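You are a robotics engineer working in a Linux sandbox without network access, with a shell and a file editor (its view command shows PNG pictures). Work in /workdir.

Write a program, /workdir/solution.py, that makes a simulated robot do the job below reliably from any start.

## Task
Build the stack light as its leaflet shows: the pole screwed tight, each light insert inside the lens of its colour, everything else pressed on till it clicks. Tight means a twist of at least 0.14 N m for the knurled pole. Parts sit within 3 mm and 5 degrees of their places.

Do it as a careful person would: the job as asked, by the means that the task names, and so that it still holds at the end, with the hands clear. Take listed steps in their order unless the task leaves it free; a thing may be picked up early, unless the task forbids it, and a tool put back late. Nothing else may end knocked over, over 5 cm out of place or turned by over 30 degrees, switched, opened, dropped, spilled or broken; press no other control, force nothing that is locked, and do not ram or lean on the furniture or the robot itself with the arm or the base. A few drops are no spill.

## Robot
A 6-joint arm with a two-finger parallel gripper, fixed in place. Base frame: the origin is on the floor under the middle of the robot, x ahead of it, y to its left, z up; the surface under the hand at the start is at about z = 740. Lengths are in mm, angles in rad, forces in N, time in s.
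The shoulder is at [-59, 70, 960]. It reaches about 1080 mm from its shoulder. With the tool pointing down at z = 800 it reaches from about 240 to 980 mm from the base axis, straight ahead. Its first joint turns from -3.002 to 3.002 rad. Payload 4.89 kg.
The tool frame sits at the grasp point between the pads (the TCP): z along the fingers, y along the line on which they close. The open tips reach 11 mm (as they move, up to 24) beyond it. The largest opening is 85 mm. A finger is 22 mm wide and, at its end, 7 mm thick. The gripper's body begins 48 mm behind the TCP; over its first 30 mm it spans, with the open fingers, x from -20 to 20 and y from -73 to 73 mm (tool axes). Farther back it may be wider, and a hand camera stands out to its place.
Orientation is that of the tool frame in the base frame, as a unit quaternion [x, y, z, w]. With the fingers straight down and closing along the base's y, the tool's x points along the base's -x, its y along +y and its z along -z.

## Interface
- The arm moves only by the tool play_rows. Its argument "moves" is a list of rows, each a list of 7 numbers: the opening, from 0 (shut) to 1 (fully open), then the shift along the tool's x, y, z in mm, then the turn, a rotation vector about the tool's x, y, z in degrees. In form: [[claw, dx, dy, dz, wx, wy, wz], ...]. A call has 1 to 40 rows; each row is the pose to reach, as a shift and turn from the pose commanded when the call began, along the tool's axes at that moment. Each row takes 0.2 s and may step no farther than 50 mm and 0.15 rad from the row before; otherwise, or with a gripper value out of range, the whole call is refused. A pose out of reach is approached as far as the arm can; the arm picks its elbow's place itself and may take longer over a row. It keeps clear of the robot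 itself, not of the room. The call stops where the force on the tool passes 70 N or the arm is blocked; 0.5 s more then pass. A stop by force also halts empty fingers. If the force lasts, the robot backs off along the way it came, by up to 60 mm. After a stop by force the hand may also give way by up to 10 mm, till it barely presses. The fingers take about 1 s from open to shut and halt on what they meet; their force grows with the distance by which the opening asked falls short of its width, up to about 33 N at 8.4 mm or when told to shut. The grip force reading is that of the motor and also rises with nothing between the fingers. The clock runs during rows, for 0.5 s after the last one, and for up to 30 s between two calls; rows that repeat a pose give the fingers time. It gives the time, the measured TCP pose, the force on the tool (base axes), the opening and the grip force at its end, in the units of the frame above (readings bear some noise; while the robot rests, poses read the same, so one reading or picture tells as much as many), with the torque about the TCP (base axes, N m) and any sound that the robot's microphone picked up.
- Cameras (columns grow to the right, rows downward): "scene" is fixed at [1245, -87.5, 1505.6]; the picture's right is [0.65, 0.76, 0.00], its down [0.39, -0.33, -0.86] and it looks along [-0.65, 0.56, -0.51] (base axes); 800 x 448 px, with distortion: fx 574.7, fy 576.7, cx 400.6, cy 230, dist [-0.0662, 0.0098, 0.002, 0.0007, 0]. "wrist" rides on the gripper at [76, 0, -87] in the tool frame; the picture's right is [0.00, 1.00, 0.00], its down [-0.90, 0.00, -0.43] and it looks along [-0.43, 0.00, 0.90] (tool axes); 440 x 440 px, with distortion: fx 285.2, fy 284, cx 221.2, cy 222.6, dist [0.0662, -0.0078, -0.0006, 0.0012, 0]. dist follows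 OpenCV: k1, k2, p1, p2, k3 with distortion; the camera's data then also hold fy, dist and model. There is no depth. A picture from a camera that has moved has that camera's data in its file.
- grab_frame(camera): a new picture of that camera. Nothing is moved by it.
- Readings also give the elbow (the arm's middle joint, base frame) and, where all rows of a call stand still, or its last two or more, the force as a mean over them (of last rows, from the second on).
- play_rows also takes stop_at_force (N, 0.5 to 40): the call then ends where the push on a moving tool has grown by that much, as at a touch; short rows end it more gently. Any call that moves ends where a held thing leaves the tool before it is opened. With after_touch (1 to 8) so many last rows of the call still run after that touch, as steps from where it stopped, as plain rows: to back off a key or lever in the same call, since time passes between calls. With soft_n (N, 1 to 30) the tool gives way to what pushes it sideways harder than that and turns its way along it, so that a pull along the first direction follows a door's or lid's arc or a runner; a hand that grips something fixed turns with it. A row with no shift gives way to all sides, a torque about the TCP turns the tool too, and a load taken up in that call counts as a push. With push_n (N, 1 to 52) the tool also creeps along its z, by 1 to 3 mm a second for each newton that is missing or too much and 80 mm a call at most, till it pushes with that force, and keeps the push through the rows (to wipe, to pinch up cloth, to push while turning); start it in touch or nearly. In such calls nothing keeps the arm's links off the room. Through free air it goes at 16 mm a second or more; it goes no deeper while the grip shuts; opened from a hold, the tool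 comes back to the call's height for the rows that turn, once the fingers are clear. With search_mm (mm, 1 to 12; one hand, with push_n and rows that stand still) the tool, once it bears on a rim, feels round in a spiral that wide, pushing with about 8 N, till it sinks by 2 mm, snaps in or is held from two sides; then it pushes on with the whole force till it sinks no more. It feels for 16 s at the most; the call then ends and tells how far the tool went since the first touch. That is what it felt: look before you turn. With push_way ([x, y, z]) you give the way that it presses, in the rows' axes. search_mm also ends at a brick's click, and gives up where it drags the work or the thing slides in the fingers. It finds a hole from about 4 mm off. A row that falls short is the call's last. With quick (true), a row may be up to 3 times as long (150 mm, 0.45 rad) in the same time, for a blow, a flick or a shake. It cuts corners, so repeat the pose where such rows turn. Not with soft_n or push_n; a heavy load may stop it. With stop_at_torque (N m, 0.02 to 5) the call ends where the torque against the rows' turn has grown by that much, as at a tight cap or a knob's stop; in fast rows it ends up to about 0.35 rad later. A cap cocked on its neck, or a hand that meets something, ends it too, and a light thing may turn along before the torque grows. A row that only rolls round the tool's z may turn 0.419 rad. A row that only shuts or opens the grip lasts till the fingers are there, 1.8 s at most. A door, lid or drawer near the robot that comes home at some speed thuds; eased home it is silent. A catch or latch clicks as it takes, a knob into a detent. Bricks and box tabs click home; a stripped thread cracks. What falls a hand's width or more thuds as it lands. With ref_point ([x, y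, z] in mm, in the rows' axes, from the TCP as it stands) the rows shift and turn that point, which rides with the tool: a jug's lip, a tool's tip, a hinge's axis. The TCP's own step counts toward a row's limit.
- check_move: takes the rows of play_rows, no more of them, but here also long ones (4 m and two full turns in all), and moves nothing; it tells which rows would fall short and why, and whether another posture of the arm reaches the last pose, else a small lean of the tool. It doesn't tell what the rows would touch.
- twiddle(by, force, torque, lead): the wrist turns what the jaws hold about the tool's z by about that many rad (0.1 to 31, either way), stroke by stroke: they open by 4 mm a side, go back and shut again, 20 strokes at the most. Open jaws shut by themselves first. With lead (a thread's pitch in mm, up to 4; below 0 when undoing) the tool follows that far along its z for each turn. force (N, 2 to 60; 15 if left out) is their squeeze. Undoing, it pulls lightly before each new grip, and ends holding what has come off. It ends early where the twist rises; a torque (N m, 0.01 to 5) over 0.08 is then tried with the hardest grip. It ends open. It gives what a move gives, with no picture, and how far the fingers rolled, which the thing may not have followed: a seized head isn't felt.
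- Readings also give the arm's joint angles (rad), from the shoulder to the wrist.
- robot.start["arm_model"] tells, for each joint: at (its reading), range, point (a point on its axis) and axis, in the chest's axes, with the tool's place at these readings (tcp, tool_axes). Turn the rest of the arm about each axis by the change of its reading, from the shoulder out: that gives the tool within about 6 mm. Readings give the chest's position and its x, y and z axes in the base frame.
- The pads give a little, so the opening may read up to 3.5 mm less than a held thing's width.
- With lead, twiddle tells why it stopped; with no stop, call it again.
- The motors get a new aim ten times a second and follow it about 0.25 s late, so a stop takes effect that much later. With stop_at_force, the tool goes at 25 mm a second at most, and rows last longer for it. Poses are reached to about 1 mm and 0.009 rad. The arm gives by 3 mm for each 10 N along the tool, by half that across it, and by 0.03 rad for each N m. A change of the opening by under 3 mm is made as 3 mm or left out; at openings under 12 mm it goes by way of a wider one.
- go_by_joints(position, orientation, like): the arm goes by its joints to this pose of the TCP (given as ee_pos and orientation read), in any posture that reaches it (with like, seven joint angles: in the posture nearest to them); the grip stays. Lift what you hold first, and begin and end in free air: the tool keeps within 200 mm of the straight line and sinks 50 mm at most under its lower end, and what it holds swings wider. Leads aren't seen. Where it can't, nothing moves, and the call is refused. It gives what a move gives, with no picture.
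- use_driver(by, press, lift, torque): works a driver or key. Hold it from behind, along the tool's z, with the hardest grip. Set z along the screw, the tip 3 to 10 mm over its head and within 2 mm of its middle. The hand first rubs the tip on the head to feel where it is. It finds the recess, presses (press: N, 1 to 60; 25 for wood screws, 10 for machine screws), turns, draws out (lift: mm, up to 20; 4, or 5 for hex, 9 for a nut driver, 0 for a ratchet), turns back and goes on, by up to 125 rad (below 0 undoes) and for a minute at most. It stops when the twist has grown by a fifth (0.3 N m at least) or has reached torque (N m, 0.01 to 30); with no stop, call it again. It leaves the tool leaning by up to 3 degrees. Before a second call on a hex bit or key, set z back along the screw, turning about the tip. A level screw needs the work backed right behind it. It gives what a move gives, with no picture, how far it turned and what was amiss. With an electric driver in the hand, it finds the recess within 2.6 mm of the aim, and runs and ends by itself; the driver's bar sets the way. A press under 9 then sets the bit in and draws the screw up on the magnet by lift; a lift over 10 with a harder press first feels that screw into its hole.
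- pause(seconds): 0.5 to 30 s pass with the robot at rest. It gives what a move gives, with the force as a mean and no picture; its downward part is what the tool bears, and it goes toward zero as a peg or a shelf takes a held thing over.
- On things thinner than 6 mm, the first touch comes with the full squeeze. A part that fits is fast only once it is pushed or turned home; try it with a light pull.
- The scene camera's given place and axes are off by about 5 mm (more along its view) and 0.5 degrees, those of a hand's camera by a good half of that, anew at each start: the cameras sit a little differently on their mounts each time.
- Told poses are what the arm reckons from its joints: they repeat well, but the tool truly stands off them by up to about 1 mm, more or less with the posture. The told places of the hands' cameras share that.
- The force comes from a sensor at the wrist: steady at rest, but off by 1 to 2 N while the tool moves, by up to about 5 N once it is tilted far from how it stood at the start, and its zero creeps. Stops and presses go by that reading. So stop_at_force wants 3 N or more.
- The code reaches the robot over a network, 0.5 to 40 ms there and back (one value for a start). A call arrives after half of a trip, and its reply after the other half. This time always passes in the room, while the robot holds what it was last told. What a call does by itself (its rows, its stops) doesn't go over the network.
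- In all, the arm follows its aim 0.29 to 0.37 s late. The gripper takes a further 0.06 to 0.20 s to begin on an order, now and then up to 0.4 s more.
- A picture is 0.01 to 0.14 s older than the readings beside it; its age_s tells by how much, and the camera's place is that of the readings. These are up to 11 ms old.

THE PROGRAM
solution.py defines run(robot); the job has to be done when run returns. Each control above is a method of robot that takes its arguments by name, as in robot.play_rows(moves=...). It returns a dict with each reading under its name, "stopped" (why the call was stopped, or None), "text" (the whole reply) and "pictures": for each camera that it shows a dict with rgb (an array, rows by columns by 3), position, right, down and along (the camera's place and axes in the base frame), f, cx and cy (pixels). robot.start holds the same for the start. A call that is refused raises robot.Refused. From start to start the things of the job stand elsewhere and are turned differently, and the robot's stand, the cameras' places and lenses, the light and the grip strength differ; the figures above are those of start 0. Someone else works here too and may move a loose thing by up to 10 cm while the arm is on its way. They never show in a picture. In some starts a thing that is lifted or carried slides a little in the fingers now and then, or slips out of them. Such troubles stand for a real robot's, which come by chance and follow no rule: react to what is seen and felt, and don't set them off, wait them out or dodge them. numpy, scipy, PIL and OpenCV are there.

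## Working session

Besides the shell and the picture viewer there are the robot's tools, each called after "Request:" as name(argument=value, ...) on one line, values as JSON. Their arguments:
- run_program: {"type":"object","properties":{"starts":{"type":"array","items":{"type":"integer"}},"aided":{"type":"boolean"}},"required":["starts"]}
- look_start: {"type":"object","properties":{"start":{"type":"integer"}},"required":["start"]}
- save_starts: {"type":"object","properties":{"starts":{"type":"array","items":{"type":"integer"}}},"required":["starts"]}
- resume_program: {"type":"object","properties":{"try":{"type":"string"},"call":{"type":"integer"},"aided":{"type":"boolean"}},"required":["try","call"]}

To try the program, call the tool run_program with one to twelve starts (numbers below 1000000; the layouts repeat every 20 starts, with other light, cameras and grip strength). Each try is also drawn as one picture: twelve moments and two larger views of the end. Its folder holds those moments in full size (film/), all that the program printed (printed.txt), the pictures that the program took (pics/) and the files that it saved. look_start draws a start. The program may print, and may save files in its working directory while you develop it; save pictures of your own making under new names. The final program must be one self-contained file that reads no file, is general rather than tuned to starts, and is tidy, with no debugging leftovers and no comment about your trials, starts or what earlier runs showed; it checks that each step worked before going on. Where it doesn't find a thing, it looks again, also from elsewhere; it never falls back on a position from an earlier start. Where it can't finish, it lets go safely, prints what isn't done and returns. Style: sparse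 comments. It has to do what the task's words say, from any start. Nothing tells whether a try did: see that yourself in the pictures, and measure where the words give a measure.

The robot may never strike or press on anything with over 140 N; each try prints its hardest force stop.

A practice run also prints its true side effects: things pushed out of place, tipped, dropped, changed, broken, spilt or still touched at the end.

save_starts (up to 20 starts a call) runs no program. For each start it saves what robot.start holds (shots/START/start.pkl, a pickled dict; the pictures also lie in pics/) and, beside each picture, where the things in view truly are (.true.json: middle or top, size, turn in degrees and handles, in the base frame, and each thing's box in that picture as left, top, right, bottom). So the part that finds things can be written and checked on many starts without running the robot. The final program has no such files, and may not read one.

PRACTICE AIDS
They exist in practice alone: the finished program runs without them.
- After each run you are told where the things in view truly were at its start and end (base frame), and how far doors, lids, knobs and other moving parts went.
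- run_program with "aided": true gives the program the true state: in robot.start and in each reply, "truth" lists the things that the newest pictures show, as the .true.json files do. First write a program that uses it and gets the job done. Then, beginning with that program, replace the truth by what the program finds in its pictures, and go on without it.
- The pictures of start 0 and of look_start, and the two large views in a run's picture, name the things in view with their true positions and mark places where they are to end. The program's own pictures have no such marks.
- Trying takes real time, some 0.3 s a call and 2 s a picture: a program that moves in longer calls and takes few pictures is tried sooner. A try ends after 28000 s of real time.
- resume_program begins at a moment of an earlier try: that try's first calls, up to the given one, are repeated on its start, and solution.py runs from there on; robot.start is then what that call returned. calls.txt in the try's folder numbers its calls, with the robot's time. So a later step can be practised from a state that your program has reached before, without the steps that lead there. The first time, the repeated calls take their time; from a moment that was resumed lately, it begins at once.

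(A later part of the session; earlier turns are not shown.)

```bash
cd /workdir; cat dev/src/01_parts.py dev/src/02_view.py
```

```text
"""Builds the stack light: pole, terminal base, three inserts with their lenses, top cover.

Lengths are in mm and angles in rad, in the robot's base frame.
"""
import contextlib
import copy
import itertools
from dataclasses import dataclass, replace

import cv2
import numpy as np
from scipy import ndimage
from scipy.optimize import least_squares
from scipy.spatial.transform import Rotation

UP = np.array([0.0, 0.0, 1.0])


class GiveUp(Exception):
    """The job cannot go on."""


class Setback(Exception):
    """A step went wrong and has to be tried again."""


def unit(v):
    return v / np.linalg.norm(v, axis=-1, keepdims=True)


def turn(vector):
    return Rotation.from_rotvec(vector).as_matrix()


def level(heading):
    return np.array([np.cos(heading), np.sin(heading), 0.0])


def heading_of(v):
    return np.arctan2(v[1], v[0])


def angle_between(a, b):
    return np.arccos(np.clip(a @ b, -1, 1))


def outside(*excess):
    """The distance from a block, given how far a point lies beyond each pair of its faces."""
    return np.sqrt(sum(np.maximum(e, 0) ** 2 for e in excess)) + np.minimum(np.max(excess, 0), 0)


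def box(xs, ys, zs):
    return np.array(list(itertools.product(xs, ys, zs)), float)


def ring(height, radius, n=32):
    a = np.arange(n) * 2 * np.pi / n
    return np.c_[radius * np.cos(a), radius * np.sin(a), np.full(n, height)]


# ------------------------------------------------------------------ the parts

class Kind:
    """A turned part, as cones (material, height, radius, height, radius) from its lower end up."""

    def __init__(self, name, cones, band=None, sink=0, push=0, slope=0.0, colour=None, inner=False):
        self.name, self.cones, self.colour = name, cones, colour
        self.band = band        # the stretch of heights that the pads may grip
        self.sink = sink        # how far it goes down over, or into, what carries it
        self.push = push        # the force that sends it home
        self.slope = slope      # of its axis when it lies on its side
        self.inner = inner      # it sits inside the next part and carries nothing
        self.length = cones[-1][3]
        self.radius = max(max(c[2], c[4]) for c in cones)
        half = self.length / 2
        self.solids = [(m, np.vstack([ring(u0 - half, r0), ring(u1 - half, r1)]))
                       for m, u0, r0, u1, r1 in cones]
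        self.hull = np.vstack([points for _, points in self.solids])
        if band:
            middle = np.mean(band)
            self.width = 2 * next(c[2] for c in cones if c[1] <= middle <= c[3])


def lens(colour):
    return Kind(colour + " lens",
                [(colour, 0, 22.7, 37, 22.7), ("black", 37, 23, 42, 23), ("black", 42, 18, 52, 18)],
                band=(11, 32), sink=10, push=30, colour=colour)


def insert(colour):
    return Kind(colour + " light insert",
                [("steel", 0, 6.8, 10, 6.8), ("white", 10, 9, 12.5, 9), (colour, 12.5, 8.7, 28, 8.7),
                 (colour, 28, 8.7, 32, 5)],
                band=(12, 29), sink=8, push=20, colour=colour, inner=True)


POLE = Kind("knurled pole",
            [("knurl", 0, 16, 16, 16), ("steel", 16, 11, 55, 11), ("cap", 55, 11, 56, 10)],
            band=(23, 54), sink=12, slope=-0.124)
BASE = Kind("terminal base",
            [("black", 0, 17, 5, 23), ("black", 5, 23, 22, 23), ("stripe", 22, 23, 25, 23),
             ("black", 25, 23, 32, 23), ("black", 32, 18, 42, 18)],
            band=(6, 32), sink=12, push=30)
COVER = Kind("top cover", [("black", 0, 23, 14, 23), ("black", 14, 23, 17, 20)],
             band=(2.5, 14), sink=10, push=30)
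COLOURS = ("green", "orange", "red")
STEPS = [POLE, BASE, *(make(c) for c in COLOURS for make in (insert, lens)), COVER]

PLATE = np.array([49.6, 39.6, 5.0])
FOOT = Kind("foot", [("black", 5, 30, 10, 30), ("black", 10, 30, 20, 17), ("steel", 20, 5.5, 30.5, 5.5),
                     ("steel", 30.5, 5.5, 32, 4.5)])
FOOT.solids.insert(0, ("plate", box([-PLATE[0], PLATE[0]], [-PLATE[1], PLATE[1]], [PLATE[2] - 16])))
FOOT.hull = np.vstack([points for _, points in FOOT.solids])


@dataclass
class Part:
    kind: Kind
    centre: np.ndarray
    axes: np.ndarray
    rest: str = "up"            # up, down or side

    @property
    def axis(self):
        return self.axes[:, 2]

    def world(self, points):
        return points @ self.axes.T + self.centre

    def solids(self):
        return [self.world(points) for _, points in self.kind.solids]

    def distance(self, points):
        """From these points to the cylinder round the part."""
        offset = points - self.centre
        along = offset @ self.axis
        across = np.sqrt(np.maximum((offset ** 2).sum(-1) - along ** 2, 0))
        return outside(across - self.kind.radius, np.abs(along) - self.kind.length / 2)

    def moved(self, shift=(0, 0, 0), spin=(0, 0, 0)):
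        return Part(self.kind, self.centre + shift, turn(spin) @ self.axes, self.rest)


def resting(kind, xy, floor, rest="up", heading=0.0):
    """The part as it rests on a level surface; on its side, its top end points along heading."""
    tip = {"up": 0, "down": np.pi, "side": np.pi / 2 - kind.slope}[rest]
    axes = turn(UP * heading) @ turn([0, tip, 0])
    height = kind.length / 2 if rest != "side" else -(kind.hull @ axes[2]).min()
    return Part(kind, np.array([xy[0], xy[1], floor + height]), axes, rest)


# ------------------------------------------------------------------ pictures

HUES = {"red": -6, "orange": 55, "green": 156, "yellow": 82}
METALS = ("steel", "knurl", "cap", "plate", "white", "stripe")


def ramp(x, zero, one):
    return np.clip((x - zero) / (one - zero), 0, 1).astype(np.float32)


def fill(image, outline, value):
    cv2.fillConvexPoly(image, np.round(outline * 16).astype(np.int32), value, shift=4)


def sample(image, uv):
    uv = uv.astype(np.float32)
    return cv2.remap(image, uv[..., 0], uv[..., 1], cv2.INTER_LINEAR)


class View:
    """An undistorted picture with its camera and, for each pixel, what it seems to show."""

    def __init__(self, picture):
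        u, _, vt = np.linalg.svd(np.array([picture["right"], picture["down"], picture["along"]], float).T)
        self.position, self.axes = np.array(picture["position"], float), u @ vt
        self.focal = np.array([picture["f"], picture.get("fy", picture["f"])])
        self.middle = np.array([picture["cx"], picture["cy"]])
        self.size = np.array(picture["rgb"].shape[1::-1])
        k = np.array([[self.focal[0], 0, self.middle[0]], [0, self.focal[1], self.middle[1]], [0, 0, 1]])
        maps = cv2.initUndistortRectifyMap(k, np.array(picture.get("dist", [0] * 5), float), None, k,
                                           tuple(map(int, self.size)), cv2.CV_32FC1)
        rgb = np.asarray(picture["rgb"], np.float32)
        self.rgb = cv2.GaussianBlur(cv2.remap(rgb, *maps, cv2.INTER_CUBIC).clip(0, 255), (0, 0), 0.7)
        inside = cv2.remap(np.ones(rgb.shape[:2], np.float32), *maps, cv2.INTER_LINEAR) > 0.99
        self.open = ndimage.binary_erosion(inside, iterations=3).astype(np.float32)
        self.classify()

    def classify(self):
        log = np.log(self.rgb + 6)
        blue = log[..., 2] - log[..., 0]
        bench = (blue > 0.14) & (blue < 0.7) & (self.rgb.mean(2) > 45)
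        log -= np.median(log[bench], 0) if bench.sum() > 500 else np.log([110, 132, 147])
        light = log.mean(2)
        red, blue = log[..., 0] - log[..., 1], log[..., 2] - log[..., 1]
        strength = np.hypot(red - 0.16, blue + 0.1)
        hue = np.degrees(np.arctan2(-blue - 0.13, red - 0.2))
        grey = ramp(strength, 0.4, 0.25)
        warm = cv2.GaussianBlur(red - blue, (0, 0), 0.8)
        bluish = ramp(np.abs(warm - 0.01), 0.19, 0.11) * grey
        weight = bluish * ramp(light, -0.9, -0.6) * ramp(light, 0.6, 0.45) * self.open
        shade = light - cv2.blur(light * weight, (61, 61)) / (cv2.blur(weight, (61, 61)) + 0.02)
        table = bluish * ramp(shade, -1.1, -0.75) * ramp(shade, 0.5, 0.35)
        rough = np.abs(light - cv2.GaussianBlur(light, (0, 0), 3))
        rough = ramp(cv2.GaussianBlur(rough, (0, 0), 1.5), 0.03, 0.09)
        self.shows = {name: (1 - grey) * ramp(np.abs(hue - h), 22 if name == "green" else 17, 10)
                      for name, h in HUES.items()}
        self.shows["table"] = table
        self.shows["bare"] = np.maximum(table, cv2.dilate(self.shows["yellow"], np.ones((5, 5))))
        self.shows["black"] = grey * np.maximum((1 - table) * ramp(shade, 0.0, -0.3), ramp(shade, -0.5, -0.85))
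        self.shows["paper"] = grey * (1 - table) * ramp(shade, -0.45, -0.15)
        self.shows["metal"] = grey * np.maximum(1 - table, 0.45 * rough) * ramp(shade, -1.6, -0.9)
        self.light = light
        self.evidence = {}

    def project(self, points):
        p = (points - self.position) @ self.axes
        return p[..., :2] / np.maximum(p[..., 2:], 5) * self.focal + self.middle

    def on_level(self, uv, z):
        n = (np.asarray(uv, float) - self.middle) / self.focal
        ray = np.concatenate([n, np.ones_like(n[..., :1])], -1) @ self.axes.T
        return self.position + ray * (z - self.position[2]) / np.minimum(ray[..., 2:], -1e-3)

    def scale(self, point):
        """Pixels for each mm at this point."""
        return self.focal[0] / max((point - self.position) @ self.axes[:, 2], 5)

    def sees(self, points):
        """The share of these points that is in the picture and not hidden by the hand."""
        points = np.atleast_2d(points)
        ahead = (points - self.position) @ self.axes[:, 2] > 30
        return float((sample(self.open, self.project(points)[None])[0] * ahead).mean())

    def cover(self, solids, rim):
        """The pixels that these convex solids hide, with a rim round them."""
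        mask = np.zeros(self.open.shape, np.uint8)
        for points in solids:
            if ((points - self.position) @ self.axes[:, 2]).max() > 20:
                fill(mask, cv2.convexHull(self.project(points).clip(-4000, 4000).astype(np.float32))[:, 0], 1)
        return cv2.dilate(mask, cv2.getStructuringElement(cv2.MORPH_ELLIPSE, (2 * rim + 1,) * 2)) > 0

    def shows_part(self, part):
        return self.sees(part.world(part.kind.hull[::5]))

    def bare_share(self, part):
        """The share of the part's place in the picture that shows bare bench."""
        place = self.cover(part.solids(), 0) * self.open
        return (place * self.shows["bare"]).sum() / max(place.sum(), 1)

    def without(self, solids, rim=2):
        """This view with what the solids hide left out."""
        view = copy.copy(self)
        view.open = self.open * ~self.cover(solids, rim)
        return view

    def outlines(self, part):
        """Material, corners in the part's frame and outline in the picture of each solid, far ones first."""
        height = (self.position - part.centre) @ part.axis
        found = []
        for material, points in sorted(part.kind.solids, key=lambda s: -abs(s[1][:, 2].mean() - height)):
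            uv = self.project(part.world(points)).clip(-4000, 4000)
            corners = cv2.convexHull(uv.astype(np.float32), returnPoints=False)[:, 0]
            found.append((material, points[corners], uv[corners]))
        return found


def paint(outlines, rim, zoom=1):
    """A small picture of the solids' numbers (0 is the background) and its corner in the view."""
    every = np.vstack([uv for _, _, uv in outlines])
    corner = np.floor(every.min(0)).astype(int) - rim
    size = np.minimum(np.ceil(every.max(0)).astype(int) + rim + 1 - corner, 700)
    labels = np.zeros(size[::-1] * zoom, np.uint8)
    for number, (_, _, uv) in enumerate(outlines, 1):
        fill(labels, (uv - corner) * zoom, number)
    return labels, corner


def crop(image, corner, shape):
    """A window of the image, with zeros beyond its border."""
    window = np.zeros(shape, np.float32)
    (x0, y0), (x1, y1) = np.maximum(corner, 0), np.minimum(corner + shape[::-1], image.shape[::-1])
    if x1 > x0 and y1 > y0:
        window[y0 - corner[1]:y1 - corner[1], x0 - corner[0]:x1 - corner[0]] = image[y0:y1, x0:x1]
    return window


# ------------------------------------------------------------------ fitting shapes to edges

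def model_edges(view, part):
    """Points (in the part's frame) on its visible borders, their normals in the picture and materials."""
    outlines = view.outlines(part)
    labels, corner = paint(outlines, 3, zoom=3)
    names = np.array([""] + [material for material, _, _ in outlines])
    points, normals, inner, outer = [], [], [], []
    for number, (material, corners, uv) in enumerate(outlines, 1):
        side = np.roll(uv, -1, 0) - uv
        length = np.linalg.norm(side, axis=1)
        at = np.arange(0.5, length.sum(), max(2.0, length.sum() / 110))
        k = np.searchsorted(np.cumsum(length), at)
        share = 1 - (np.cumsum(length)[k] - at) / length[k]
        p = corners[k] + share[:, None] * (np.roll(corners, -1, 0)[k] - corners[k])
        n = side[k][:, ::-1] * [1, -1] / length[k, None]
        spot = view.project(part.world(p))
        n *= np.sign(((spot - uv.mean(0)) * n).sum(1))[:, None]
        probe = np.round((spot[None] - corner + np.array([-0.6, 0.9])[:, None, None] * n) * 3).astype(int)
        probe = probe.clip(0, np.array(labels.shape[::-1]) - 1)
        within, beyond = labels[probe[..., 1], probe[..., 0]]
        keep = (within == number) & (beyond < number) & (names[beyond] != material)
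        points.append(p[keep])
        normals.append(n[keep])
        inner += [material] * keep.sum()
        outer += list(names[beyond[keep]])
    return np.vstack(points), np.vstack(normals), np.array(inner), np.array(outer)


def match_edges(view, part, reach):
    """Pairs the part's borders with the picture's edges up to reach pixels away."""
    points, normals, inner, outer = model_edges(view, part)
    uv = view.project(part.world(points))
    if len(points):
        keep = sample(view.open, uv[:, None] + normals[:, None] * np.array([-2, 0, 2])[:, None]).min(1) > 0.9
        points, normals, inner, outer, uv = (a[keep] for a in (points, normals, inner, outer, uv))
    if not len(points):
        return points, normals, uv, np.zeros(0)
    steps = np.arange(-reach - 2, reach + 2.1, 0.5)
    line = uv[:, None] + normals[:, None] * steps[:, None]
    along = (normals[:, ::-1] * [1, -1])[:, None]
    rgb = sum(sample(view.rgb, line + k * along) for k in (-1, 0, 1)) / 3
    change = np.zeros(line.shape[:2])
    change[:, 1:-1] = np.linalg.norm(rgb[:, 2:] - rgb[:, :-2], axis=2)
    fitting = np.ones_like(change)
    for material in ("black", *COLOURS):
        for sides, sign in ((outer, -1), (inner, 1)):
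            rows = sides == material
            if rows.any():
                shows = view.shows[material] if material != "black" else ramp(view.light, 0.0, -1.6)
                across = sign * 1.5 * normals[rows, None]
                drop = sample(shows, line[rows] - across) - sample(shows, line[rows] + across)
                fitting[rows] = 0.1 + 0.9 * ramp(drop, 0, 0.5 if material != "black" else 0.1)
    peak = (change >= np.roll(change, 1, 1)) & (change >= np.roll(change, -1, 1)) & (np.abs(steps) <= reach)
    merit = np.sqrt(change) * fitting * peak * np.exp(-0.5 * (steps / (0.8 * reach)) ** 2)
    best = (merit * (sample(view.open, line) > 0.9)).argmax(1).clip(1, len(steps) - 2)
    rows = np.arange(len(best))
    a, b, c = (change[rows, best + k] for k in (-1, 0, 1))
    offset = steps[best] + 0.25 * ((a - c) / np.minimum(a - 2 * b + c, -1e-6)).clip(-2, 2)
    weight = ramp(b, 3, 16) * fitting[rows, best] * (merit[rows, best] > 0)
    return points, normals, uv + normals * offset[:, None], weight


def edge_errors(view, part, match):
    points, normals, uv, weight = match
    return ((view.project(part.world(points)) - uv) * normals).sum(1) * np.sqrt(weight)


def fit_edges(place, spread, reaches):
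    """Finds the values for which place(values), a list of (view, part), agrees best with the edges."""
    spread = np.array(spread, float)
    values = np.zeros(len(spread))
    for reach in reaches:
        matches = [match_edges(view, part, reach) for view, part in place(values)]

        def errors(scaled):
            found = [edge_errors(view, part, match) for (view, part), match in zip(place(scaled * spread), matches)]
            found = np.concatenate(found) / (0.25 * reach)
            return np.r_[np.sign(found) * np.sqrt(np.log1p(found ** 2)), scaled]

        values = least_squares(errors, values / spread, max_nfev=8, x_scale="jac").x * spread
    return values


def edge_support(view, part):
    """How much of the part's visible outline lies on edges, and how many points were tried."""
    points, normals, uv, weight = match_edges(view, part, 2)
    miss = ((view.project(part.world(points)) - uv) * normals).sum(1)
    return float((weight * np.exp(-0.5 * (miss / 0.8) ** 2)).sum() / max(len(points), 1)), len(points)


def settle(part, views, reaches=(5, 3, 2)):
    """The resting part, shifted and turned on its surface to fit the views."""
    views = [view for view in views if view.shows_part(part) > 0.3]
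    if not views:
        return part
    turns = part.rest == "side" or part.kind is FOOT

    def placed(v):
        return part.moved((v[0], v[1], 0), UP * (v[2] if turns else 0))

    return placed(fit_edges(lambda v: [(view, placed(v)) for view in views], [5, 5, 0.3][:2 + turns], reaches))
```

```bash
cd /workdir; cat dev/src/02b_find.py dev/src/03_hand.py
```

```text
# ------------------------------------------------------------------ finding things

LEAFLET = np.array([210.0, 158.0, 262.0])   # half its width, and the run and rise of its face
HALF_TURN = np.arange(28) * np.pi / 28


def evidence(view, kind):
    """For each material of this kind, and for the rim round it, how well each pixel agrees."""
    if kind.colour not in view.evidence:
        shows = view.shows
        tinted = sum(shows[name] for name in HUES)
        maps = {"black": 1.8 * shows["black"] - 0.8,
                "metal": 1.5 * shows["metal"] - 0.5 - 0.5 * tinted,
                "rim": shows["bare"] - 0.5 - 0.3 * shows["paper"]}
        if kind.colour:
            maps[kind.colour] = 2.0 * shows[kind.colour] - 0.5 - 0.5 * shows["table"] - 0.5 * shows["black"]
            maps["rim"] = maps["rim"] - 1.5 * shows[kind.colour]
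        view.evidence[kind.colour] = maps
    return view.evidence[kind.colour]


def regions(view, part):
    """Small masks of the part's materials and of the rim round it, and their corner in the view."""
    rim = int(np.clip(round(4 * view.scale(part.centre)), 2, 12))
    outlines = view.outlines(part)
    labels, corner = paint(outlines, rim + 1)
    channels = np.array([""] + ["metal" if m in METALS else m for m, _, _ in outlines])
    masks = {name: (channels == name)[labels].astype(np.float32) for name in set(channels[1:])}
    near, far = (cv2.dilate(sum(masks.values()), np.ones((2 * r + 1,) * 2)) for r in (1, rim))
    return {**masks, "rim": far - near}, corner


def best_shift(view, part):
    """The part, shifted on its surface to where the picture agrees best, and that agreement for each pixel."""
    masks, corner = regions(view, part)
    slack = min(int(0.55 * max(part.kind.length, 2 * part.kind.radius) * view.scale(part.centre)) + 2, 90)
    shape = tuple(np.add(masks["rim"].shape, 2 * slack))
    seen = crop(view.open, corner - slack, shape)
    total = sum(cv2.matchTemplate(crop(evidence(view, part.kind)[name], corner - slack, shape) * seen, mask, cv2.TM_CCORR)
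                for name, mask in masks.items())
    total = cv2.GaussianBlur(total, (0, 0), 1.5 * view.scale(part.centre))
    shift = np.array(np.unravel_index(total.argmax(), total.shape)[::-1]) - slack
    area = sum(mask.sum() for name, mask in masks.items() if name != "rim")
    return total.max() / max(area, 1), replace(part, centre=view.on_level(view.project(part.centre) + shift, part.centre[2]))


def judge(part, views):
    """The summed agreement (mm²), its mean, how many whole sights it rests on, and how bare the rim is."""
    total = area = sights = bare = rim = 0.0
    for view in views:
        if view.shows_part(part) > 0.3:
            masks, corner = regions(view, part)
            seen = crop(view.open, corner, masks["rim"].shape) / view.scale(part.centre) ** 2
            total += sum((crop(evidence(view, part.kind)[name], corner, seen.shape) * seen * mask).sum()
                         for name, mask in masks.items())
            around = masks.pop("rim") * seen
            bare, rim = bare + (crop(view.shows["bare"], corner, seen.shape) * around).sum(), rim + around.sum()
            area, sights = area + (sum(masks.values()) * seen).sum(), sights + view.shows_part(part)
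    return total, total / max(area, 1), sights, bare / max(rim, 1)


def seeds(view, channel, floor, within):
    """The middles of the patches on the bench that show this material."""
    scale = view.scale(view.on_level(view.middle, floor))
    shows = view.shows[channel] * view.open
    if channel == "metal":
        others = sum(view.shows[name] for name in HUES) + ndimage.binary_opening(
            view.shows["black"] > 0.5, iterations=max(2, int(9 * scale)))
        shows = shows * ~ndimage.binary_dilation(others > 0.5, iterations=max(2, int(6 * scale)))
    blurred = cv2.GaussianBlur(shows.astype(np.float32), (0, 0), max(1.5, (4 if channel in HUES else 8) * scale))
    peaks = (blurred == ndimage.maximum_filter(blurred, max(5, int(30 * scale)))) & (blurred > 0.3)
    size = (int(110 * scale) | 1,) * 2
    peaks &= cv2.blur(view.shows["table"] * view.open, size) > 0.15 * cv2.blur(view.open, size)
    labels, count = ndimage.label(peaks)
    found = [np.array(at[::-1]) for at in ndimage.center_of_mass(peaks, labels, range(1, count + 1))]
    found = [uv for uv in found if within(view.on_level(uv, floor + 15))]
    return sorted(found, key=lambda uv: -blurred[int(uv[1]), int(uv[0])])[:30]


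def guesses(view, kinds, floor, within):
    """Rough poses in which these kinds would explain patches of the picture."""
    found = []
    for channel in (*COLOURS, "black", "metal"):
        wanted = [k for k in kinds if (k.colour or ("metal" if k is POLE else "black")) == channel]
        for uv in seeds(view, channel, floor, within) if wanted else ():
            for kind in wanted:
                rests = {"up": HALF_TURN[::2]} if kind is FOOT else {
                    "up": [0], "down": [0], "side": 2 * HALF_TURN[::1 if kind is POLE else 2]}
                for rest, headings in rests.items():
                    height = resting(kind, (0, 0), floor, rest).centre[2]
                    tried = [best_shift(view, resting(kind, view.on_level(uv, height), floor, rest, heading))
                             for heading in headings]
                    share, part = max(tried, key=lambda t: t[0])
                    if share > 0.3:
                        found.append(part)
                        if kind is POLE and rest == "side":
                            found.append(max((t for t in tried if t[1].axis @ part.axis < -0.5),
                                             key=lambda t: t[0])[1])
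    return found


def overlap(a, b):
    core = [min(p.kind.radius, p.kind.length / 2) for p in (a, b)]
    return np.linalg.norm((a.centre - b.centre)[:2]) < 0.9 * sum(core)


def merit(part, views, expected=False):
    """A score for the part in this pose that is zero unless it really seems to be there."""
    total, share, sights, bare = judge(part, views)
    edges = np.array([edge_support(view, part) for view in views if view.shows_part(part) > 0.3]).reshape(-1, 2)
    support = edges.prod(1).sum() / max(edges[:, 1].sum(), 1)
    if part.kind is POLE:       # it mirrors the bench: its edges are faint, and it is easily mistaken
        least = (0.33, 0.7, 0.15, 0.7) if expected else (0.42, 0.85, 0.2, 0.85)
        return total * (support + 0.4) * np.greater((share, sights, support, bare), least).all()
    least = 0.5, 0.68, 0.25 if share > 0.8 and (expected or part.kind.colour) else 0.42, 0.3
    odds = 0.8 if part.rest == "down" else 1.0
    return odds * total * (support + 0.15) * np.greater((share, sights, support, bare), least).all()


def detect(views, kinds, floor, within):
    """The best pose in these views of each of these kinds that they show."""
    rough = [part for view in views for part in guesses(view, kinds, floor, within)]
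    tried, ranked = [], []
    for (total, share, _, _), part in sorted(((judge(part, views), part) for part in rough), key=lambda r: -r[0][0]):
        beaten = any(score > 1.2 * total and overlap(part, other) for score, other in ranked)
        if share > 0.35 and not beaten and not any(p.kind is part.kind and p.axis @ part.axis > 0.9
                                                   and np.linalg.norm(p.centre - part.centre) < 6 for p in tried):
            tried.append(part)
            part = settle(part, views, (4, 3, 2))
            ranked.append((merit(part, views), part))
    found = {}
    for score, part in sorted(ranked, key=lambda r: -r[0]):
        if score and within(part.centre) and part.kind not in found \
                and not any(overlap(part, other) for other in found.values()):
            found[part.kind] = part
    return found


def leaflet_points(corner, across, up):
    """Points on the plane of a leaflet given as (x, y, heading, floor); across and up are in mm."""
    slant = np.hypot(LEAFLET[1], LEAFLET[2])
    x, y, heading, floor = (np.asarray(v)[..., None] for v in corner)
    back = np.maximum(up, 0) * LEAFLET[1] / slant + np.minimum(up, 0)
    return np.stack(np.broadcast_arrays(x + across * np.cos(heading) - back * np.sin(heading),
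                                        y + across * np.sin(heading) + back * np.cos(heading),
                                        floor + np.maximum(up, 0) * LEAFLET[2] / slant), -1)


def fit_leaflet(views, guess, spans):
    """Searches round the guess for the leaflet: paper inside its border and none outside."""
    x, up, half, rim = np.linspace(-195, 195, 14), np.linspace(10, 290, 8), LEAFLET[0], 6
    across = np.r_[x, x, x, *(np.full(8, side * (half + out)) for out in (-rim, rim) for side in (-1, 1))]
    ups = np.r_[np.full(14, rim), np.full(14, -rim), np.full(14, 295), np.tile(up, 4)]
    sign = np.r_[np.ones(14), -np.ones(14), np.full(14, 0.5), np.ones(16), -np.ones(16)]
    best, share = np.array(guess, float), 0.0
    for span in spans:
        a, b, c = (g.ravel() for g in np.meshgrid(*(np.linspace(-s, s, n) for s, n in zip(span, (21, 31, 13)))))
        spot = best[:2] + np.outer(a, level(best[2])[:2]) + np.outer(b, level(best[2] + np.pi / 2)[:2])
        points = leaflet_points((spot[:, 0], spot[:, 1], best[2] + c, best[3]), across, ups)
        score, weight = 0, 0
        for view in views:
            uv = view.project(points)
            sheet = (view.shows["paper"] * ramp(view.light, -0.25, 0.1) - 0.5) * view.open
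            score = score + (sample(sheet, uv) * sign).sum(1)
            weight = weight + (sample(view.open, uv) * np.abs(sign)).sum(1)
        k = score.argmax()
        best, share = np.r_[spot[k], best[2] + c[k], best[3]], 2 * score[k] / max(weight[k], 20)
    return best, share


# ------------------------------------------------------------------ the hand and the arm

DOWN = np.diag([-1.0, 1.0, -1.0])
FULL_OPENING = 85.0
PAD = np.array([11.0, 37.0])                # half its width, and its length
CAMERA = np.array([76.2, 0.0, -86.0])
CAMERA_AXES = np.array([[0, -0.9026, -0.4305], [1, 0, 0], [0, -0.4305, 0.9026]])
UPPER_ARM, FOREARM, SIDE_STEP, WRIST, HAND = 425.0, 392.1, 134.0, 100.0, 242.0
HEADINGS = np.arange(24) * np.pi / 12


@dataclass
class Pose:
    """A pose of the tool, or an array of them."""
    position: np.ndarray
    axes: np.ndarray

    def __getitem__(self, index):
        return Pose(self.position[index], self.axes[index])

    def shifted(self, shift):
        return Pose(self.position + shift, self.axes)

    def world(self, points):
        return points @ np.swapaxes(self.axes, -1, -2) + self.position[..., None, :]

    def carry(self, part):
        """A part that is given in the tool's frame, in the base frame."""
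        return Part(part.kind, self.position + self.axes @ part.centre, self.axes @ part.axes, part.rest)

    def hold(self, part):
        return Part(part.kind, (part.centre - self.position) @ self.axes, self.axes.T @ part.axes, part.rest)


def stacked(poses):
    return Pose(np.array([pose.position for pose in poses]), np.array([pose.axes for pose in poses]))


def tool_axes(heading, tilt=0.0):
    """Fingers down and the camera looking along heading; a positive tilt raises the camera's side."""
    return turn(np.multiply.outer(heading, UP)) @ DOWN @ turn([0, tilt, 0])


def tip_reach(opening):
    """How far the fingertips stand beyond the TCP; the fingers swing on 57.5 mm links."""
    return np.sqrt(57.5 ** 2 - (opening / 2 - 5.5) ** 2) - 33


def hand_solids(opening):
    """What the wrist camera sees of the hand, as convex solids in the tool frame."""
    y, z = opening / 2, tip_reach(opening)
    finger = [box([-11, 11], [y, y + 7], [z - 38, z]),
              np.vstack([box([-11, 11], [y + 7, y + 11], [z - 8]), box([-14, 14], [y + 3, y + 17], [z - 34, z - 46])]),
              np.vstack([box([-20, 20], [y - 1, y + 16], [z - 37, z - 50]), box([-20, 20], [4, 21], [-88, -74])]),
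              np.vstack([box([-14, 14], [y + 10, y + 33], [z - 41, z - 60]), box([-14, 14], [45, 72], [-90, -66])])]
    return finger + [points * [1, -1, 1] for points in finger] + [box([-16, 16], [-30, 30], [-90, -68])]


def hand_balls(opening, held=None):
    """Balls (x, y, z, radius) in the tool frame that take in the hand and what it holds; the camera's come first."""
    y, z = opening / 2, tip_reach(opening)
    inner = np.linspace([y + 8, z - 44], [12, -80], 3)
    outer = np.linspace([y + 21, z - 51], [56, -78], 3)
    finger = np.array([(side * 6.5, y + 3.5, z - back, 5) for side in (-1, 1) for back in (4.5, 14, 24)]
                      + [(side * 6, y + 9, z - back, r) for side in (-1, 1) for back, r in ((20, 8), (36, 11))]
                      + [(side * 10, *at, 13) for side in (-1, 1) for at in inner] + [(0, *at, 19) for at in outer])
    body = [(77, 0, -97, 22), (77, 0, -114, 22), (50, 0, -120, 20), (-44, 0, -97, 22), (-44, 0, -110, 22),
            (0, -15, -70, 25), (0, 15, -70, 25), (0, 0, -108, 42), (0, 0, -135, 42), (0, 0, -165, 44), (0, 0, -195, 48)]
    load = []
    if held is not None:
        ends = max(held.kind.length / 2 - 0.6 * held.kind.radius, 0)
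        load = [(*(held.centre + u * held.axis), 1.17 * held.kind.radius) for u in np.linspace(-ends, ends, 3)]
    return np.array([*body, *finger, *(finger * [1, -1, 1, 1]), *load])


class Linkage:
    """The arm's joints in the posture with the elbow up, which it keeps throughout."""

    LINK_RADII = np.array([65, 65, 56, 56, 56, 56] + [65] * 6 + [52] * 2 + [68] * 4)

    def __init__(self, start):
        model = start["arm_model"]
        self.root = np.add(start["chest position"], model["point"][0])
        self.limits = np.delete(np.array(model["range"], float), 2, 0) + [0.08, -0.08]
        self.limits[1, 0] = -0.17       # farther back, the elbow meets the robot's post
        self.limits[2, 0] = 0.35
        self.limits[4] = 0.42, np.pi - 0.42

    def solve(self, pose):
        """The joint angles for a pose, or nan where it is out of reach."""
        x, z = pose.axes[..., 0], pose.axes[..., 2]
        wrist = pose.position - HAND * z - self.root
        with np.errstate(invalid="ignore"):
            radial = np.sqrt(wrist[..., 0] ** 2 + wrist[..., 1] ** 2 - SIDE_STEP ** 2)
            swing = np.arctan2(wrist[..., 1], wrist[..., 0]) - np.arctan2(SIDE_STEP, radial)
            out = np.stack([np.cos(swing), np.sin(swing), 0 * swing], -1)
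            pitch = np.arctan2(-z[..., 2], (z * out).sum(-1))
            r, h = radial - WRIST * np.sin(pitch), wrist[..., 2] - WRIST * np.cos(pitch)
            elbow = np.arccos((r ** 2 + h ** 2 - UPPER_ARM ** 2 - FOREARM ** 2) / (2 * UPPER_ARM * FOREARM))
            lift = np.arctan2(r, h) - np.arctan2(FOREARM * np.sin(elbow), UPPER_ARM + FOREARM * np.cos(elbow))
            back = -np.sin(pitch)[..., None] * out - np.cos(pitch)[..., None] * UP
            joints = np.stack([swing, lift, elbow, lift + elbow + np.pi / 2 - pitch,
                               np.arccos((z * np.cross(UP, out)).sum(-1).clip(-1, 1)),
                               np.arctan2((x * np.cross(z, back)).sum(-1), (x * back).sum(-1))], -1)
            fine = ((joints > self.limits[:, 0]) & (joints < self.limits[:, 1])).all(-1) & (r > 180)
        return np.where(fine[..., None], joints, np.nan)

    def place(self, joints):
        """The tool's pose and the middles of the balls that take in the links, from the wrist inward."""
        swing, lift, elbow, pitch, yaw, roll = np.moveaxis(joints[..., None], -2, 0)
        out = np.concatenate([np.cos(swing), np.sin(swing), 0 * swing], -1)
        side = np.cross(UP, out)

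        def leaning(angle):
            return np.sin(angle) * out + np.cos(angle) * UP

        pitch = lift + elbow + np.pi / 2 - pitch
        upper, fore, step = UPPER_ARM * leaning(lift), FOREARM * leaning(lift + elbow), leaning(pitch)
        z = np.sin(yaw) * leaning(pitch + np.pi / 2) + np.cos(yaw) * side
        x = -np.cos(roll) * step - np.sin(roll) * np.cross(z, step)
        bend = self.root + upper + fore
        wrist = bend + SIDE_STEP * side + WRIST * step
        links = ([bend + d * side for d in (-10, 45, 100)] + [wrist - d * step for d in (125, 80, 40)]
                 + [bend - t * fore + 7 * side for t in (0.1, 0.22, 0.35, 0.5, 0.65, 0.8)]
                 + [wrist + d * z for d in (-25, 15)] + [bend - fore + 7 * side]
                 + [self.root + t * upper + 138 * side for t in (0.6, 0.8, 1)])
        return Pose(wrist + HAND * z, np.stack([x, np.cross(z, x), z], -1)), np.stack(links, -2)


class Arm:
    """The robot's readings, and moves of the tool given in the base frame."""

    def __init__(self, robot):
        self.robot = robot
        self.heard = ""
        self.read(robot.start)
        self.aim = self.pose
        self.claw = min(self.opening, FULL_OPENING)

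    def read(self, reply):
        self.pose = Pose(np.array(reply["ee_pos"], float), Rotation.from_quat(reply["orientation"]).as_matrix())
        self.joints = np.delete(np.array(reply["joint angles"], float), 2)
        self.force = np.array(reply.get("mean force", reply["ft_force"]), float)
        self.twist = reply["wrist_torque"][2]
        self.opening = reply["opening"]
        self.stopped = reply["stopped"] or next((key for key in reply if "leant on" in key), None)
        self.heard += str(reply.get("heard") or "")
        return reply

    def call(self, control, **options):
        try:
            return self.read(control(**options))
        except self.robot.Refused as refusal:
            raise Setback(f"a move was refused ({refusal})") from None

    def rows(self, rows, **options):
        """Plays rows of shifts and turns in the tool's axes."""
        rows = [[self.claw / FULL_OPENING, *map(float, row)] for row in rows]
        return self.call(self.robot.play_rows, moves=rows, **options)

    def follow(self, poses, **options):
        """Goes through these poses, one a row; tells whether it got to the last."""
        turns = Rotation.from_matrix(self.aim.axes.T @ poses.axes).as_rotvec(degrees=True)
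        self.rows(np.c_[(poses.position - self.aim.position) @ self.aim.axes, turns], **options)
        miss = self.pose.position - poses.position[-1]
        if self.stopped or np.linalg.norm(miss) > 1.5:
            self.aim = self.pose
        else:
            twist = Rotation.from_matrix(self.pose.axes @ poses.axes[-1].T).as_rotvec()
            self.aim = Pose(poses.position[-1] + miss / 2, turn(twist / 2) @ poses.axes[-1])
        return not self.stopped and np.linalg.norm(miss) < 10

    def straight(self, goal, step=20.0, **options):
        shift = goal.position - self.aim.position
        twist = Rotation.from_matrix(goal.axes @ self.aim.axes.T).as_rotvec()
        count = int(np.clip(max(np.linalg.norm(shift) / step, np.linalg.norm(twist) / 0.08) + 1, 1, 39))
        share = np.r_[np.arange(1, count + 1) / count, 1][:, None]
        return self.follow(Pose(self.aim.position + share * shift, turn(share * twist) @ self.aim.axes), **options)

    def touch_down(self, goal, slow_from):
        """Goes down until it touches something, at most a little past the goal."""
        if self.straight(goal.shifted(slow_from * UP), step=4, stop_at_force=5):
            self.straight(goal.shifted(-4 * UP), step=1.5, stop_at_force=4)

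    def clicked(self):
        """Whether a click was heard and nothing has come undone since."""
        return self.heard.rfind("snap") > self.heard.rfind("pop")

    def set_claw(self, opening):
        self.claw = min(opening, FULL_OPENING)
        self.rows([np.zeros(6)])

    def rest(self):
        self.call(self.robot.pause, seconds=0.5)

    def push(self, force, **options):
        """Pushes along the tool, then takes the push off; gives why the push ended."""
        self.rows([np.zeros(6)] * 8, push_n=force, **options)
        outcome = self.stopped or ""
        self.rows([np.zeros(6)] * 8, push_n=1)
        self.aim = self.pose
        return outcome


class Eye:
    """The wrist camera, with the error of its mount: a shift and a turn."""

    def __init__(self, arm):
        self.arm = arm
        self.mount = np.zeros(6)

    def shot(self):
        self.arm.rest()
        picture = self.arm.robot.grab_frame(camera="wrist")["pictures"]["wrist"]
        view = View(picture)
        view.tool = Pose(self.arm.pose.position, view.axes @ CAMERA_AXES.T)
        hand = [view.tool.world(solid) for solid in hand_solids(self.arm.opening)]
        return self.placed(view, self.mount).without(hand, 3 if self.mount.any() else 12)

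    @staticmethod
    def placed(view, mount):
        view = copy.copy(view)
        view.position = view.tool.world(CAMERA + mount[None, :3])[0]
        view.axes = view.tool.axes @ CAMERA_AXES @ turn(mount[3:])
        return view

    def calibrate(self, views, foot):
        """Fits the mount and the foot's place to views of the foot; its height stays unless they disagree."""
        def place(values):
            moved = foot.moved(values[6:9], UP * values[9])
            return [(self.placed(view, values[:6]), moved) for view in views]

        for height in (3.0, 1e-3):
            values = fit_edges(place, [3, 3, 4, 0.007, 0.007, 0.007, 5, 5, height, 0.1], (9, 6, 4, 2, 2))
            if abs(values[8]) > 3:
                break
        self.mount = values[:6]
        return place(values)[0][1]
```

```bash
cd /workdir; cat dev/src/04_bench.py
```

```text
# ------------------------------------------------------------------ the bench

CELL = 4.0
MAP_CORNER = np.array([-720.0, -520.0])
CLUTTER = 56.0              # the height allowed for whatever stands where no bare bench was seen
DEPTH = 350.0               # the arm stays within this distance behind the foot


class Bench:
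    """What stands where. Bench coordinates start at the foot, with y toward the leaflet."""

    def __init__(self, foot, leaflet):
        self.foot, self.leaflet = foot, leaflet
        self.floor = foot.centre[2] - FOOT.length / 2
        self.origin = np.r_[foot.centre[:2], self.floor]
        self.axes = foot.axes
        self.loose, self.stack = {}, []
        xs, ys = np.meshgrid(*(np.arange(c, -c, CELL) for c in MAP_CORNER), indexing="ij")
        self.cells = self.point(xs, ys)
        self.bare, self.covered, self.strange = (np.zeros(xs.shape, bool) for _ in range(3))
        self.room = np.zeros(xs.shape)
        self.lane = np.zeros(len(xs))

    def point(self, x, y, z=0.0):
        return self.origin + np.stack(np.broadcast_arrays(x, y, z), -1) @ self.axes.T

    def fixed_solids(self):
        return [solid for part in (self.foot, *self.stack) for solid in part.solids()]

    def seat(self, kind):
        """The part as it sits when it is home on the stack."""
        carrier = [part for part in (self.foot, *self.stack) if not part.kind.inner][-1]
        return resting(kind, self.origin, carrier.centre[2] + carrier.kind.length / 2 - kind.sink)

    def top(self):
        return max(part.centre[2] + part.kind.length / 2 for part in (self.foot, *self.stack))

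    def within(self, point):
        """Whether a loose part could be at this place."""
        x, y, _ = (point - self.origin) @ self.axes
        across, back = self.from_leaflet(point)
        on_foot = abs(x) < PLATE[0] and abs(y) < PLATE[1]
        return abs(x) < 520 and -420 < y < 400 and (back < 0 or abs(across) > LEAFLET[0]) and not on_foot

    def from_leaflet(self, points):
        offset = points[..., :2] - self.leaflet[:2]
        return [offset @ level(self.leaflet[2] + a)[:2] for a in (0, np.pi / 2)]

    def unhidden(self, view, part):
        """The view without the things that stand between the camera and this part."""
        def away(thing):
            return np.linalg.norm((thing.centre - view.position)[:2])

        nearer = [p for p in (self.foot, *self.stack, *self.loose.values())
                  if p.kind is not part.kind and away(p) < away(part) - 5]
        return view.without([solid for p in nearer for solid in p.solids()[p.kind is FOOT:]])

    def free_spots(self, ignore):
        """Places on the bare bench, and how much room each has."""
        spots = self.cells[::5, ::5].reshape(-1, 3)
        x, y, _ = ((spots - self.origin) @ self.axes).T
        spots = spots[(np.abs(x) < 330) & (y > -290) & (np.hypot(x, y) > 125)]
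        return spots, self.distance(spots + 4 * UP, ignore)

    def note(self, view):
        """Adds what this view shows of the bench top to the map."""
        uv = view.project(self.cells)
        known = view.cover(self.fixed_solids() + [s for part in self.loose.values() for s in part.solids()],
                           int(2 + 5 * view.scale(view.on_level(view.middle, self.floor))))
        ray = self.cells - view.position
        seen = (sample(view.open, uv) > 0.9) & (ray @ view.axes[:, 2] > 30) & (np.linalg.norm(ray, axis=-1) < 800)
        bare = sample(view.shows["bare"], uv) > 0.5
        known = sample(known.astype(np.float32), uv) > 0.5
        self.bare |= seen & bare & ~known
        self.covered |= seen & known
        self.strange |= seen & ~bare & ~known
        for part in self.loose.values():
            self.strange &= part.distance(self.cells + UP * (part.centre[2] - self.floor)) > 8
        blocked = ndimage.binary_opening(~self.bare & (self.strange | ~self.covered), np.ones((2, 2)))
        blocked[[0, -1]] = blocked[:, [0, -1]] = True
        self.room = CELL * np.maximum(ndimage.distance_transform_edt(~blocked) - 0.5, 0)
        x, y = np.meshgrid(*(np.arange(c, -c, CELL) for c in MAP_CORNER), indexing="ij", sparse=True)
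        walled = (blocked[:, (y[0] > 240) & (y[0] < 300)].mean(1) > 0.5) & (np.abs(x[:, 0]) > 380)
        self.lane = CELL * ndimage.distance_transform_edt(~walled) - 30

    def distance(self, points, ignore=None):
        """From these points to the nearest thing that stands on the bench."""
        x, y, z = np.moveaxis((points - self.origin) @ self.axes, -1, 0)
        i, j = (np.round((v - c) / CELL).astype(int).clip(0, n - 1)
                for v, c, n in zip((x, y), MAP_CORNER, self.room.shape))
        run, rise = unit(LEAFLET[1:])
        across, back = self.from_leaflet(points)
        gaps = [outside(self.room[i, j], z - CLUTTER), DEPTH - y,
                np.max([np.abs(across) - LEAFLET[0], z * run - back * rise, z - LEAFLET[2]], 0) - 4,
                np.max([self.lane[i], z * run - (y - 185) * rise, z - LEAFLET[2]], 0),
                outside(np.abs(x) - PLATE[0], np.abs(y) - PLATE[1], z - PLATE[2]) - 1]
        parts = [self.foot, *self.stack, *self.loose.values()]
        return np.min(gaps + [part.distance(points) for part in parts if part.kind is not ignore], 0)


class Planner:
    """Poses and ways that keep the hand, its load and the links clear of things."""

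    def __init__(self, linkage, bench):
        self.linkage, self.bench = linkage, bench
        self.barred = []        # postures that the arm failed to get to

    def clearance(self, joints, balls, ignore=None):
        """The least gap at each of these postures; below zero where there is no such posture."""
        fine = ~np.isnan(joints).any(-1)
        for posture in self.barred:
            fine &= np.abs(joints - posture).max(-1) > 0.06
        gap = np.full(fine.shape, -99.0)
        if fine.any():
            pose, links = self.linkage.place(joints[fine])
            centres = np.concatenate([pose.world(balls[:, :3]), links], -2)
            radii = np.r_[balls[:, 3], Linkage.LINK_RADII + 5]
            floor = centres[..., 2] - self.bench.floor + np.where(radii < 9, 15, 0)
            things = (np.minimum(self.bench.distance(centres, ignore), floor) - radii).min(-1)
            own = np.linalg.norm(centres[:, :2, None] - links[:, None, :9], axis=-1).min((1, 2)) - 22 - 50
            gap[fine] = np.minimum(things, own)
        return gap

    def sweep(self, poses, shift, balls, ignore=None):
        """The least gap on the straight way from each pose by this shift, and the joints at its end."""
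        joints = np.array([self.linkage.solve(poses.shifted(share * shift)) for share in (0, 0.3, 0.65, 1)])
        gap = self.clearance(joints[0], balls, ignore)
        fine = gap > 0
        gap[fine] = np.minimum(gap[fine], self.clearance(joints[1:, fine], balls, ignore).min(0))
        return np.where(np.ptp(joints[..., 5], axis=0) < 1, gap, -99), joints[-1]

    def raised(self, joints, height, inward=0.0):
        """The posture that has the tool at least this high, drawn in as far as the reach demands."""
        pose = self.linkage.place(joints)[0]
        out = unit((pose.position - self.linkage.root) * [1, 1, 0])
        for back in np.arange(inward, inward + 300, 25):
            found = self.linkage.solve(pose.shifted(UP * max(height - pose.position[2], 0) - back * out))
            if abs(found[5] - joints[5]) < 1:
                return found
        return joints

    @staticmethod
    def hanging(joints):
        """The posture with the wrist turned so that the fingers point down."""
        return np.r_[joints[:3], joints[1] + joints[2], np.pi / 2, joints[5]]

    def trace(self, start, end, step=8.0):
        """Postures on the way between two others, close enough together to check."""
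        travel = np.abs(end - start) @ [900, 900, 600, 300, 270, 100]
        return np.linspace(start, end, int(travel / step / 2) + 2)

    def way(self, start, goal, balls):
        """Postures to go through, from start to goal, by the lowest way that is clear."""
        ends = self.clearance(np.array([start, goal]), balls)
        options = [[start, goal]]
        for inward in (None, 0, 120, 250):
            for height in self.bench.floor + np.array([110, 160, 220, 290, 360, 430]):
                over = [self.raised(joints, height) for joints in (start, goal)]
                middle = [] if inward is None else [self.raised(self.hanging(np.mean(over, 0)), height, inward)]
                options += [[start, over[0], *middle, goal], [start, *middle, over[1], goal],
                            [start, over[0], *middle, over[1], goal]]
                if inward == 0:
                    straight = [self.raised(self.hanging(joints), height) for joints in over]
                    options.append([start, over[0], *straight, over[1], goal])
        for margin in (25, 14, 7):
            for corners in options:
                joints = np.vstack([self.trace(a, b) for a, b in zip(corners, corners[1:])])
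                spot = self.linkage.place(joints)[0].world(np.array([[0, 0, 0], [0, 90, -100], [90, 0, -100]]))
                need = [gap - 1 + 0.2 * np.linalg.norm(spot - spot[k], axis=-1).max(1) for gap, k in zip(ends, (0, -1))]
                if (self.clearance(joints, balls) >= np.minimum(np.min(need, 0), margin)).all():
                    return corners
        return None

    def rows(self, start, end):
        """Postures, one a row, that ease from one to another."""
        joints = self.trace(start, end, 1.0)
        poses = self.linkage.place(joints)[0]
        turns = Rotation.from_matrix(poses.axes[1:] @ np.swapaxes(poses.axes[:-1], 1, 2)).magnitude()
        steps = np.max([np.linalg.norm(np.diff(poses.position, axis=0), axis=1) / 42, turns / 0.125,
                        np.abs(np.diff(joints, axis=0)).max(1) / 0.16], 0)
        along = np.r_[0, np.cumsum(steps)]
        count = int(along[-1]) + 3
        speed = np.minimum(np.minimum(np.arange(count), np.arange(count)[::-1]) * 0.4 + 0.3, 1)
        return joints[np.searchsorted(along, np.cumsum(speed) / speed.sum() * along[-1]).clip(0, len(along) - 1)]


# ------------------------------------------------------------------ taking and putting down

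TILTS = (0.0, 0.3, -0.3, 0.57, -0.57, -0.68, 0.85, 1.0)
LIFT = 75.0
TRAVEL = np.array([2, 1.5, 1, 0.7, 0.7, 0.5])      # what each joint's turn counts


@dataclass
class Way:
    """How the hand comes at a part."""
    swing: float            # its heading, against the part's if that lies
    tilt: float
    play: float = 14.0      # by so much the open fingers are wider than the part
    margin: float = 3.0     # the least gap to other things


def ways_to(part, tight):
    if part.rest != "side":
        swings = HEADINGS
    else:
        swings = [swing + skew for swing in HEADINGS[::6] for skew in ((0, 0.26, -0.26) if tight else (0,))]
    return [Way(swing, tilt, *((8.0, 0.5) if tight else ())) for swing in swings for tilt in TILTS]


@dataclass
class Grasp:
    pose: Pose
    held: Part              # in the tool's frame
    way: Way
    endwise: bool
    width: float
    opening: float
    cost: float

    @property
    def upright(self):
        """The tilt of the tool at which the part stands up."""
        return np.arctan2(self.held.axis[0], -self.held.axis[2])


def backed_off(axes):
    return LIFT * unit(UP - axes[..., 2])


def pinch(part, axes, endwise, floor):
    """Where the fingertips go to have most of the part's grip band well on the pads, and how well."""
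    kind = part.kind
    band = np.zeros(1) if endwise else np.linspace(*kind.band, 12) - kind.length / 2
    line = part.centre + np.outer(band, part.axis)
    offsets = box(np.arange(-14, 14.1), [0], np.arange(-10, 30, 0.5))
    tips = line.mean(0) + offsets @ axes.T
    x, _, z = np.moveaxis((line - tips[:, None]) @ axes, -1, 0)
    score = np.min([PAD[0] - np.abs(x), -z, PAD[1] + z], 0).clip(0, 7).mean(1) - 0.002 * np.abs(offsets).sum(1)
    corners = tips[:, None] + box([-PAD[0], PAD[0]], [0], [0, -PAD[1]]) @ axes.T
    lowest = part.centre[2] - kind.length / 2 + kind.band[0] if part.rest == "up" else floor + 2
    allowed = corners[..., 2].min(1) > lowest - 0.01
    if part.rest == "side" and not endwise:
        along = (corners - part.centre) @ part.axis + kind.length / 2
        allowed &= along.min(1) > 19 if kind is POLE else along[:, ::2].min(1) > 4
    best = np.where(allowed, score, -1).argmax()
    return tips[best], score[best] * allowed[best]


class Handler(Planner):
    """Chooses grasps, and places to put a part down so that it can be taken from above."""

    def grasps(self, part, ways, near):
        """The clear grasps among these, best first."""
        found, lying = [], part.rest == "side"
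        for way in ways:
            axes = tool_axes(way.swing + lying * heading_of(part.axis), way.tilt)
            skew = lying * np.angle(np.exp(4j * way.swing)) / 4
            endwise = lying and abs(np.sin(way.swing)) > 0.5
            width = part.kind.length if endwise else part.kind.width
            opening = width + way.play + 2 * PAD[0] * abs(skew)
            squared = part.moved(spin=skew * UP)
            tips, hold = pinch(squared, axes, endwise, self.bench.floor)
            pose = Pose(tips - tip_reach(width) * axes[:, 2], axes)
            gaps, joints = self.sweep(stacked([pose, pose]), np.array([backed_off(axes), LIFT * UP]),
                                      hand_balls(opening), part.kind)
            if hold > 1 and gaps.min() > way.margin:
                cost = (12 / max(gaps.min(), 1) - 0.2 * hold + 2 * endwise + 8 * abs(skew) + abs(way.tilt)
                        + 0.8 * (way.tilt < 0) + 0.3 * np.abs(joints[0] - near) @ TRAVEL)
                found.append(Grasp(pose, pose.hold(squared), way, endwise, width, opening, cost))
        return sorted(found, key=lambda grasp: grasp.cost)

    def placings(self, grasp, rest):
        """Clear poses of the tool that put the held part down in this way, best first."""
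        kind, lying = grasp.held.kind, np.pi / 2 - grasp.held.kind.slope
        if grasp.endwise:
            tilts = [0.0] if rest == "side" else []
        else:
            tilts = [grasp.upright + change for change in ([0] if rest == "up" else [lying, -lying])]
        tilts = [tilt for tilt in np.angle(np.exp(1j * np.array(tilts))) if -0.8 < tilt < 1.1]
        if not tilts:
            return []
        spots, room = self.bench.free_spots(kind)
        reach = np.linalg.norm((spots - self.linkage.root)[:, :2], axis=1)
        cost = (np.linalg.norm(spots - grasp.pose.position, axis=1) + np.linalg.norm(spots - self.bench.origin, axis=1)
                + 2 * np.maximum(np.abs(reach - 600) - 130, 0)) / 200 + 250 / np.clip(room, 1, 100)
        chosen = []
        for k in np.argsort(cost):
            if room[k] > kind.radius + 22 and all(np.linalg.norm(spots[k] - spots[c]) > 55 for c in chosen):
                chosen.append(k)
            if len(chosen) == 12:
                break
        centres = spots[chosen] + resting(kind, (0, 0), 0, rest).centre
        near, balls, found = self.linkage.solve(grasp.pose), hand_balls(grasp.opening), []
        for tilt in tilts if chosen else ():
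            axes = np.broadcast_to(tool_axes(HEADINGS, tilt), (len(chosen), len(HEADINGS), 3, 3))
            poses = Pose(centres[:, None] - axes @ grasp.held.centre, axes)
            gaps, joints = self.sweep(poses, LIFT * UP, balls, kind)
            gaps = np.minimum(gaps, self.sweep(poses, backed_off(axes), balls, kind)[0])
            total = cost[chosen, None] + 20 / np.maximum(gaps, 1) + 0.3 * np.abs(joints - near) @ TRAVEL
            found += [(total[at], poses[at]) for at in zip(*np.nonzero(gaps > 5))]
        return [pose for _, pose in sorted(found, key=lambda f: f[0])]

    def laid(self, grasp, place, rest):
        """The held part as it rests once it is let go at this place."""
        part = place.carry(grasp.held)
        return resting(part.kind, part.centre, self.bench.floor, rest, heading_of(part.axis))

    def plan(self, part, near, ways=None, depth=2, aside=False):
        """A grasp, and the place and rest to put the part down in; these are None if it can go on the stack."""
        ways = ways or ways_to(part, tight=False)
        if part.rest == "up" and not aside:
            for grasp in self.grasps(part, [way for way in ways if way.tilt == 0], near):
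                return grasp, None, None
        grasps = self.grasps(part, ways, near) if depth else []
        for rest in ("up", "side")[:depth]:
            for grasp in grasps[:16]:
                places = self.placings(grasp, rest)
                for place in places[:1] + places[2:60:6]:
                    if self.plan(self.laid(grasp, place, rest), self.linkage.solve(place), depth=int(rest == "side")):
                        return grasp, place, rest
        return None

    def supposing(self, without, stack):
        """A planner for the bench without some loose parts and with more kinds on the stack."""
        bench = copy.copy(self.bench)
        bench.loose = {kind: part for kind, part in bench.loose.items() if kind not in without}
        bench.stack = list(bench.stack)
        for kind in stack:
            bench.stack.append(bench.seat(kind))
        return Handler(self.linkage, bench)

    def soon_blocked(self, near):
        """The later parts that could not be taken from beside the stack as it will be by then."""
        to_do = STEPS[len(self.bench.stack):]
        for k, kind in enumerate(to_do):
            part = self.bench.loose.get(kind)
            if k and part and np.linalg.norm((part.centre - self.bench.origin)[:2]) < 150:
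                if not self.supposing(to_do[:k], to_do[:k]).plan(part, near):
                    yield kind

    def in_the_way(self, part, near):
        """The neighbours without which this part could be taken."""
        for other in self.bench.loose.values():
            if other is not part and np.linalg.norm(other.centre - part.centre) < 150:
                if self.supposing([other.kind], []).plan(part, near):
                    yield other.kind
```

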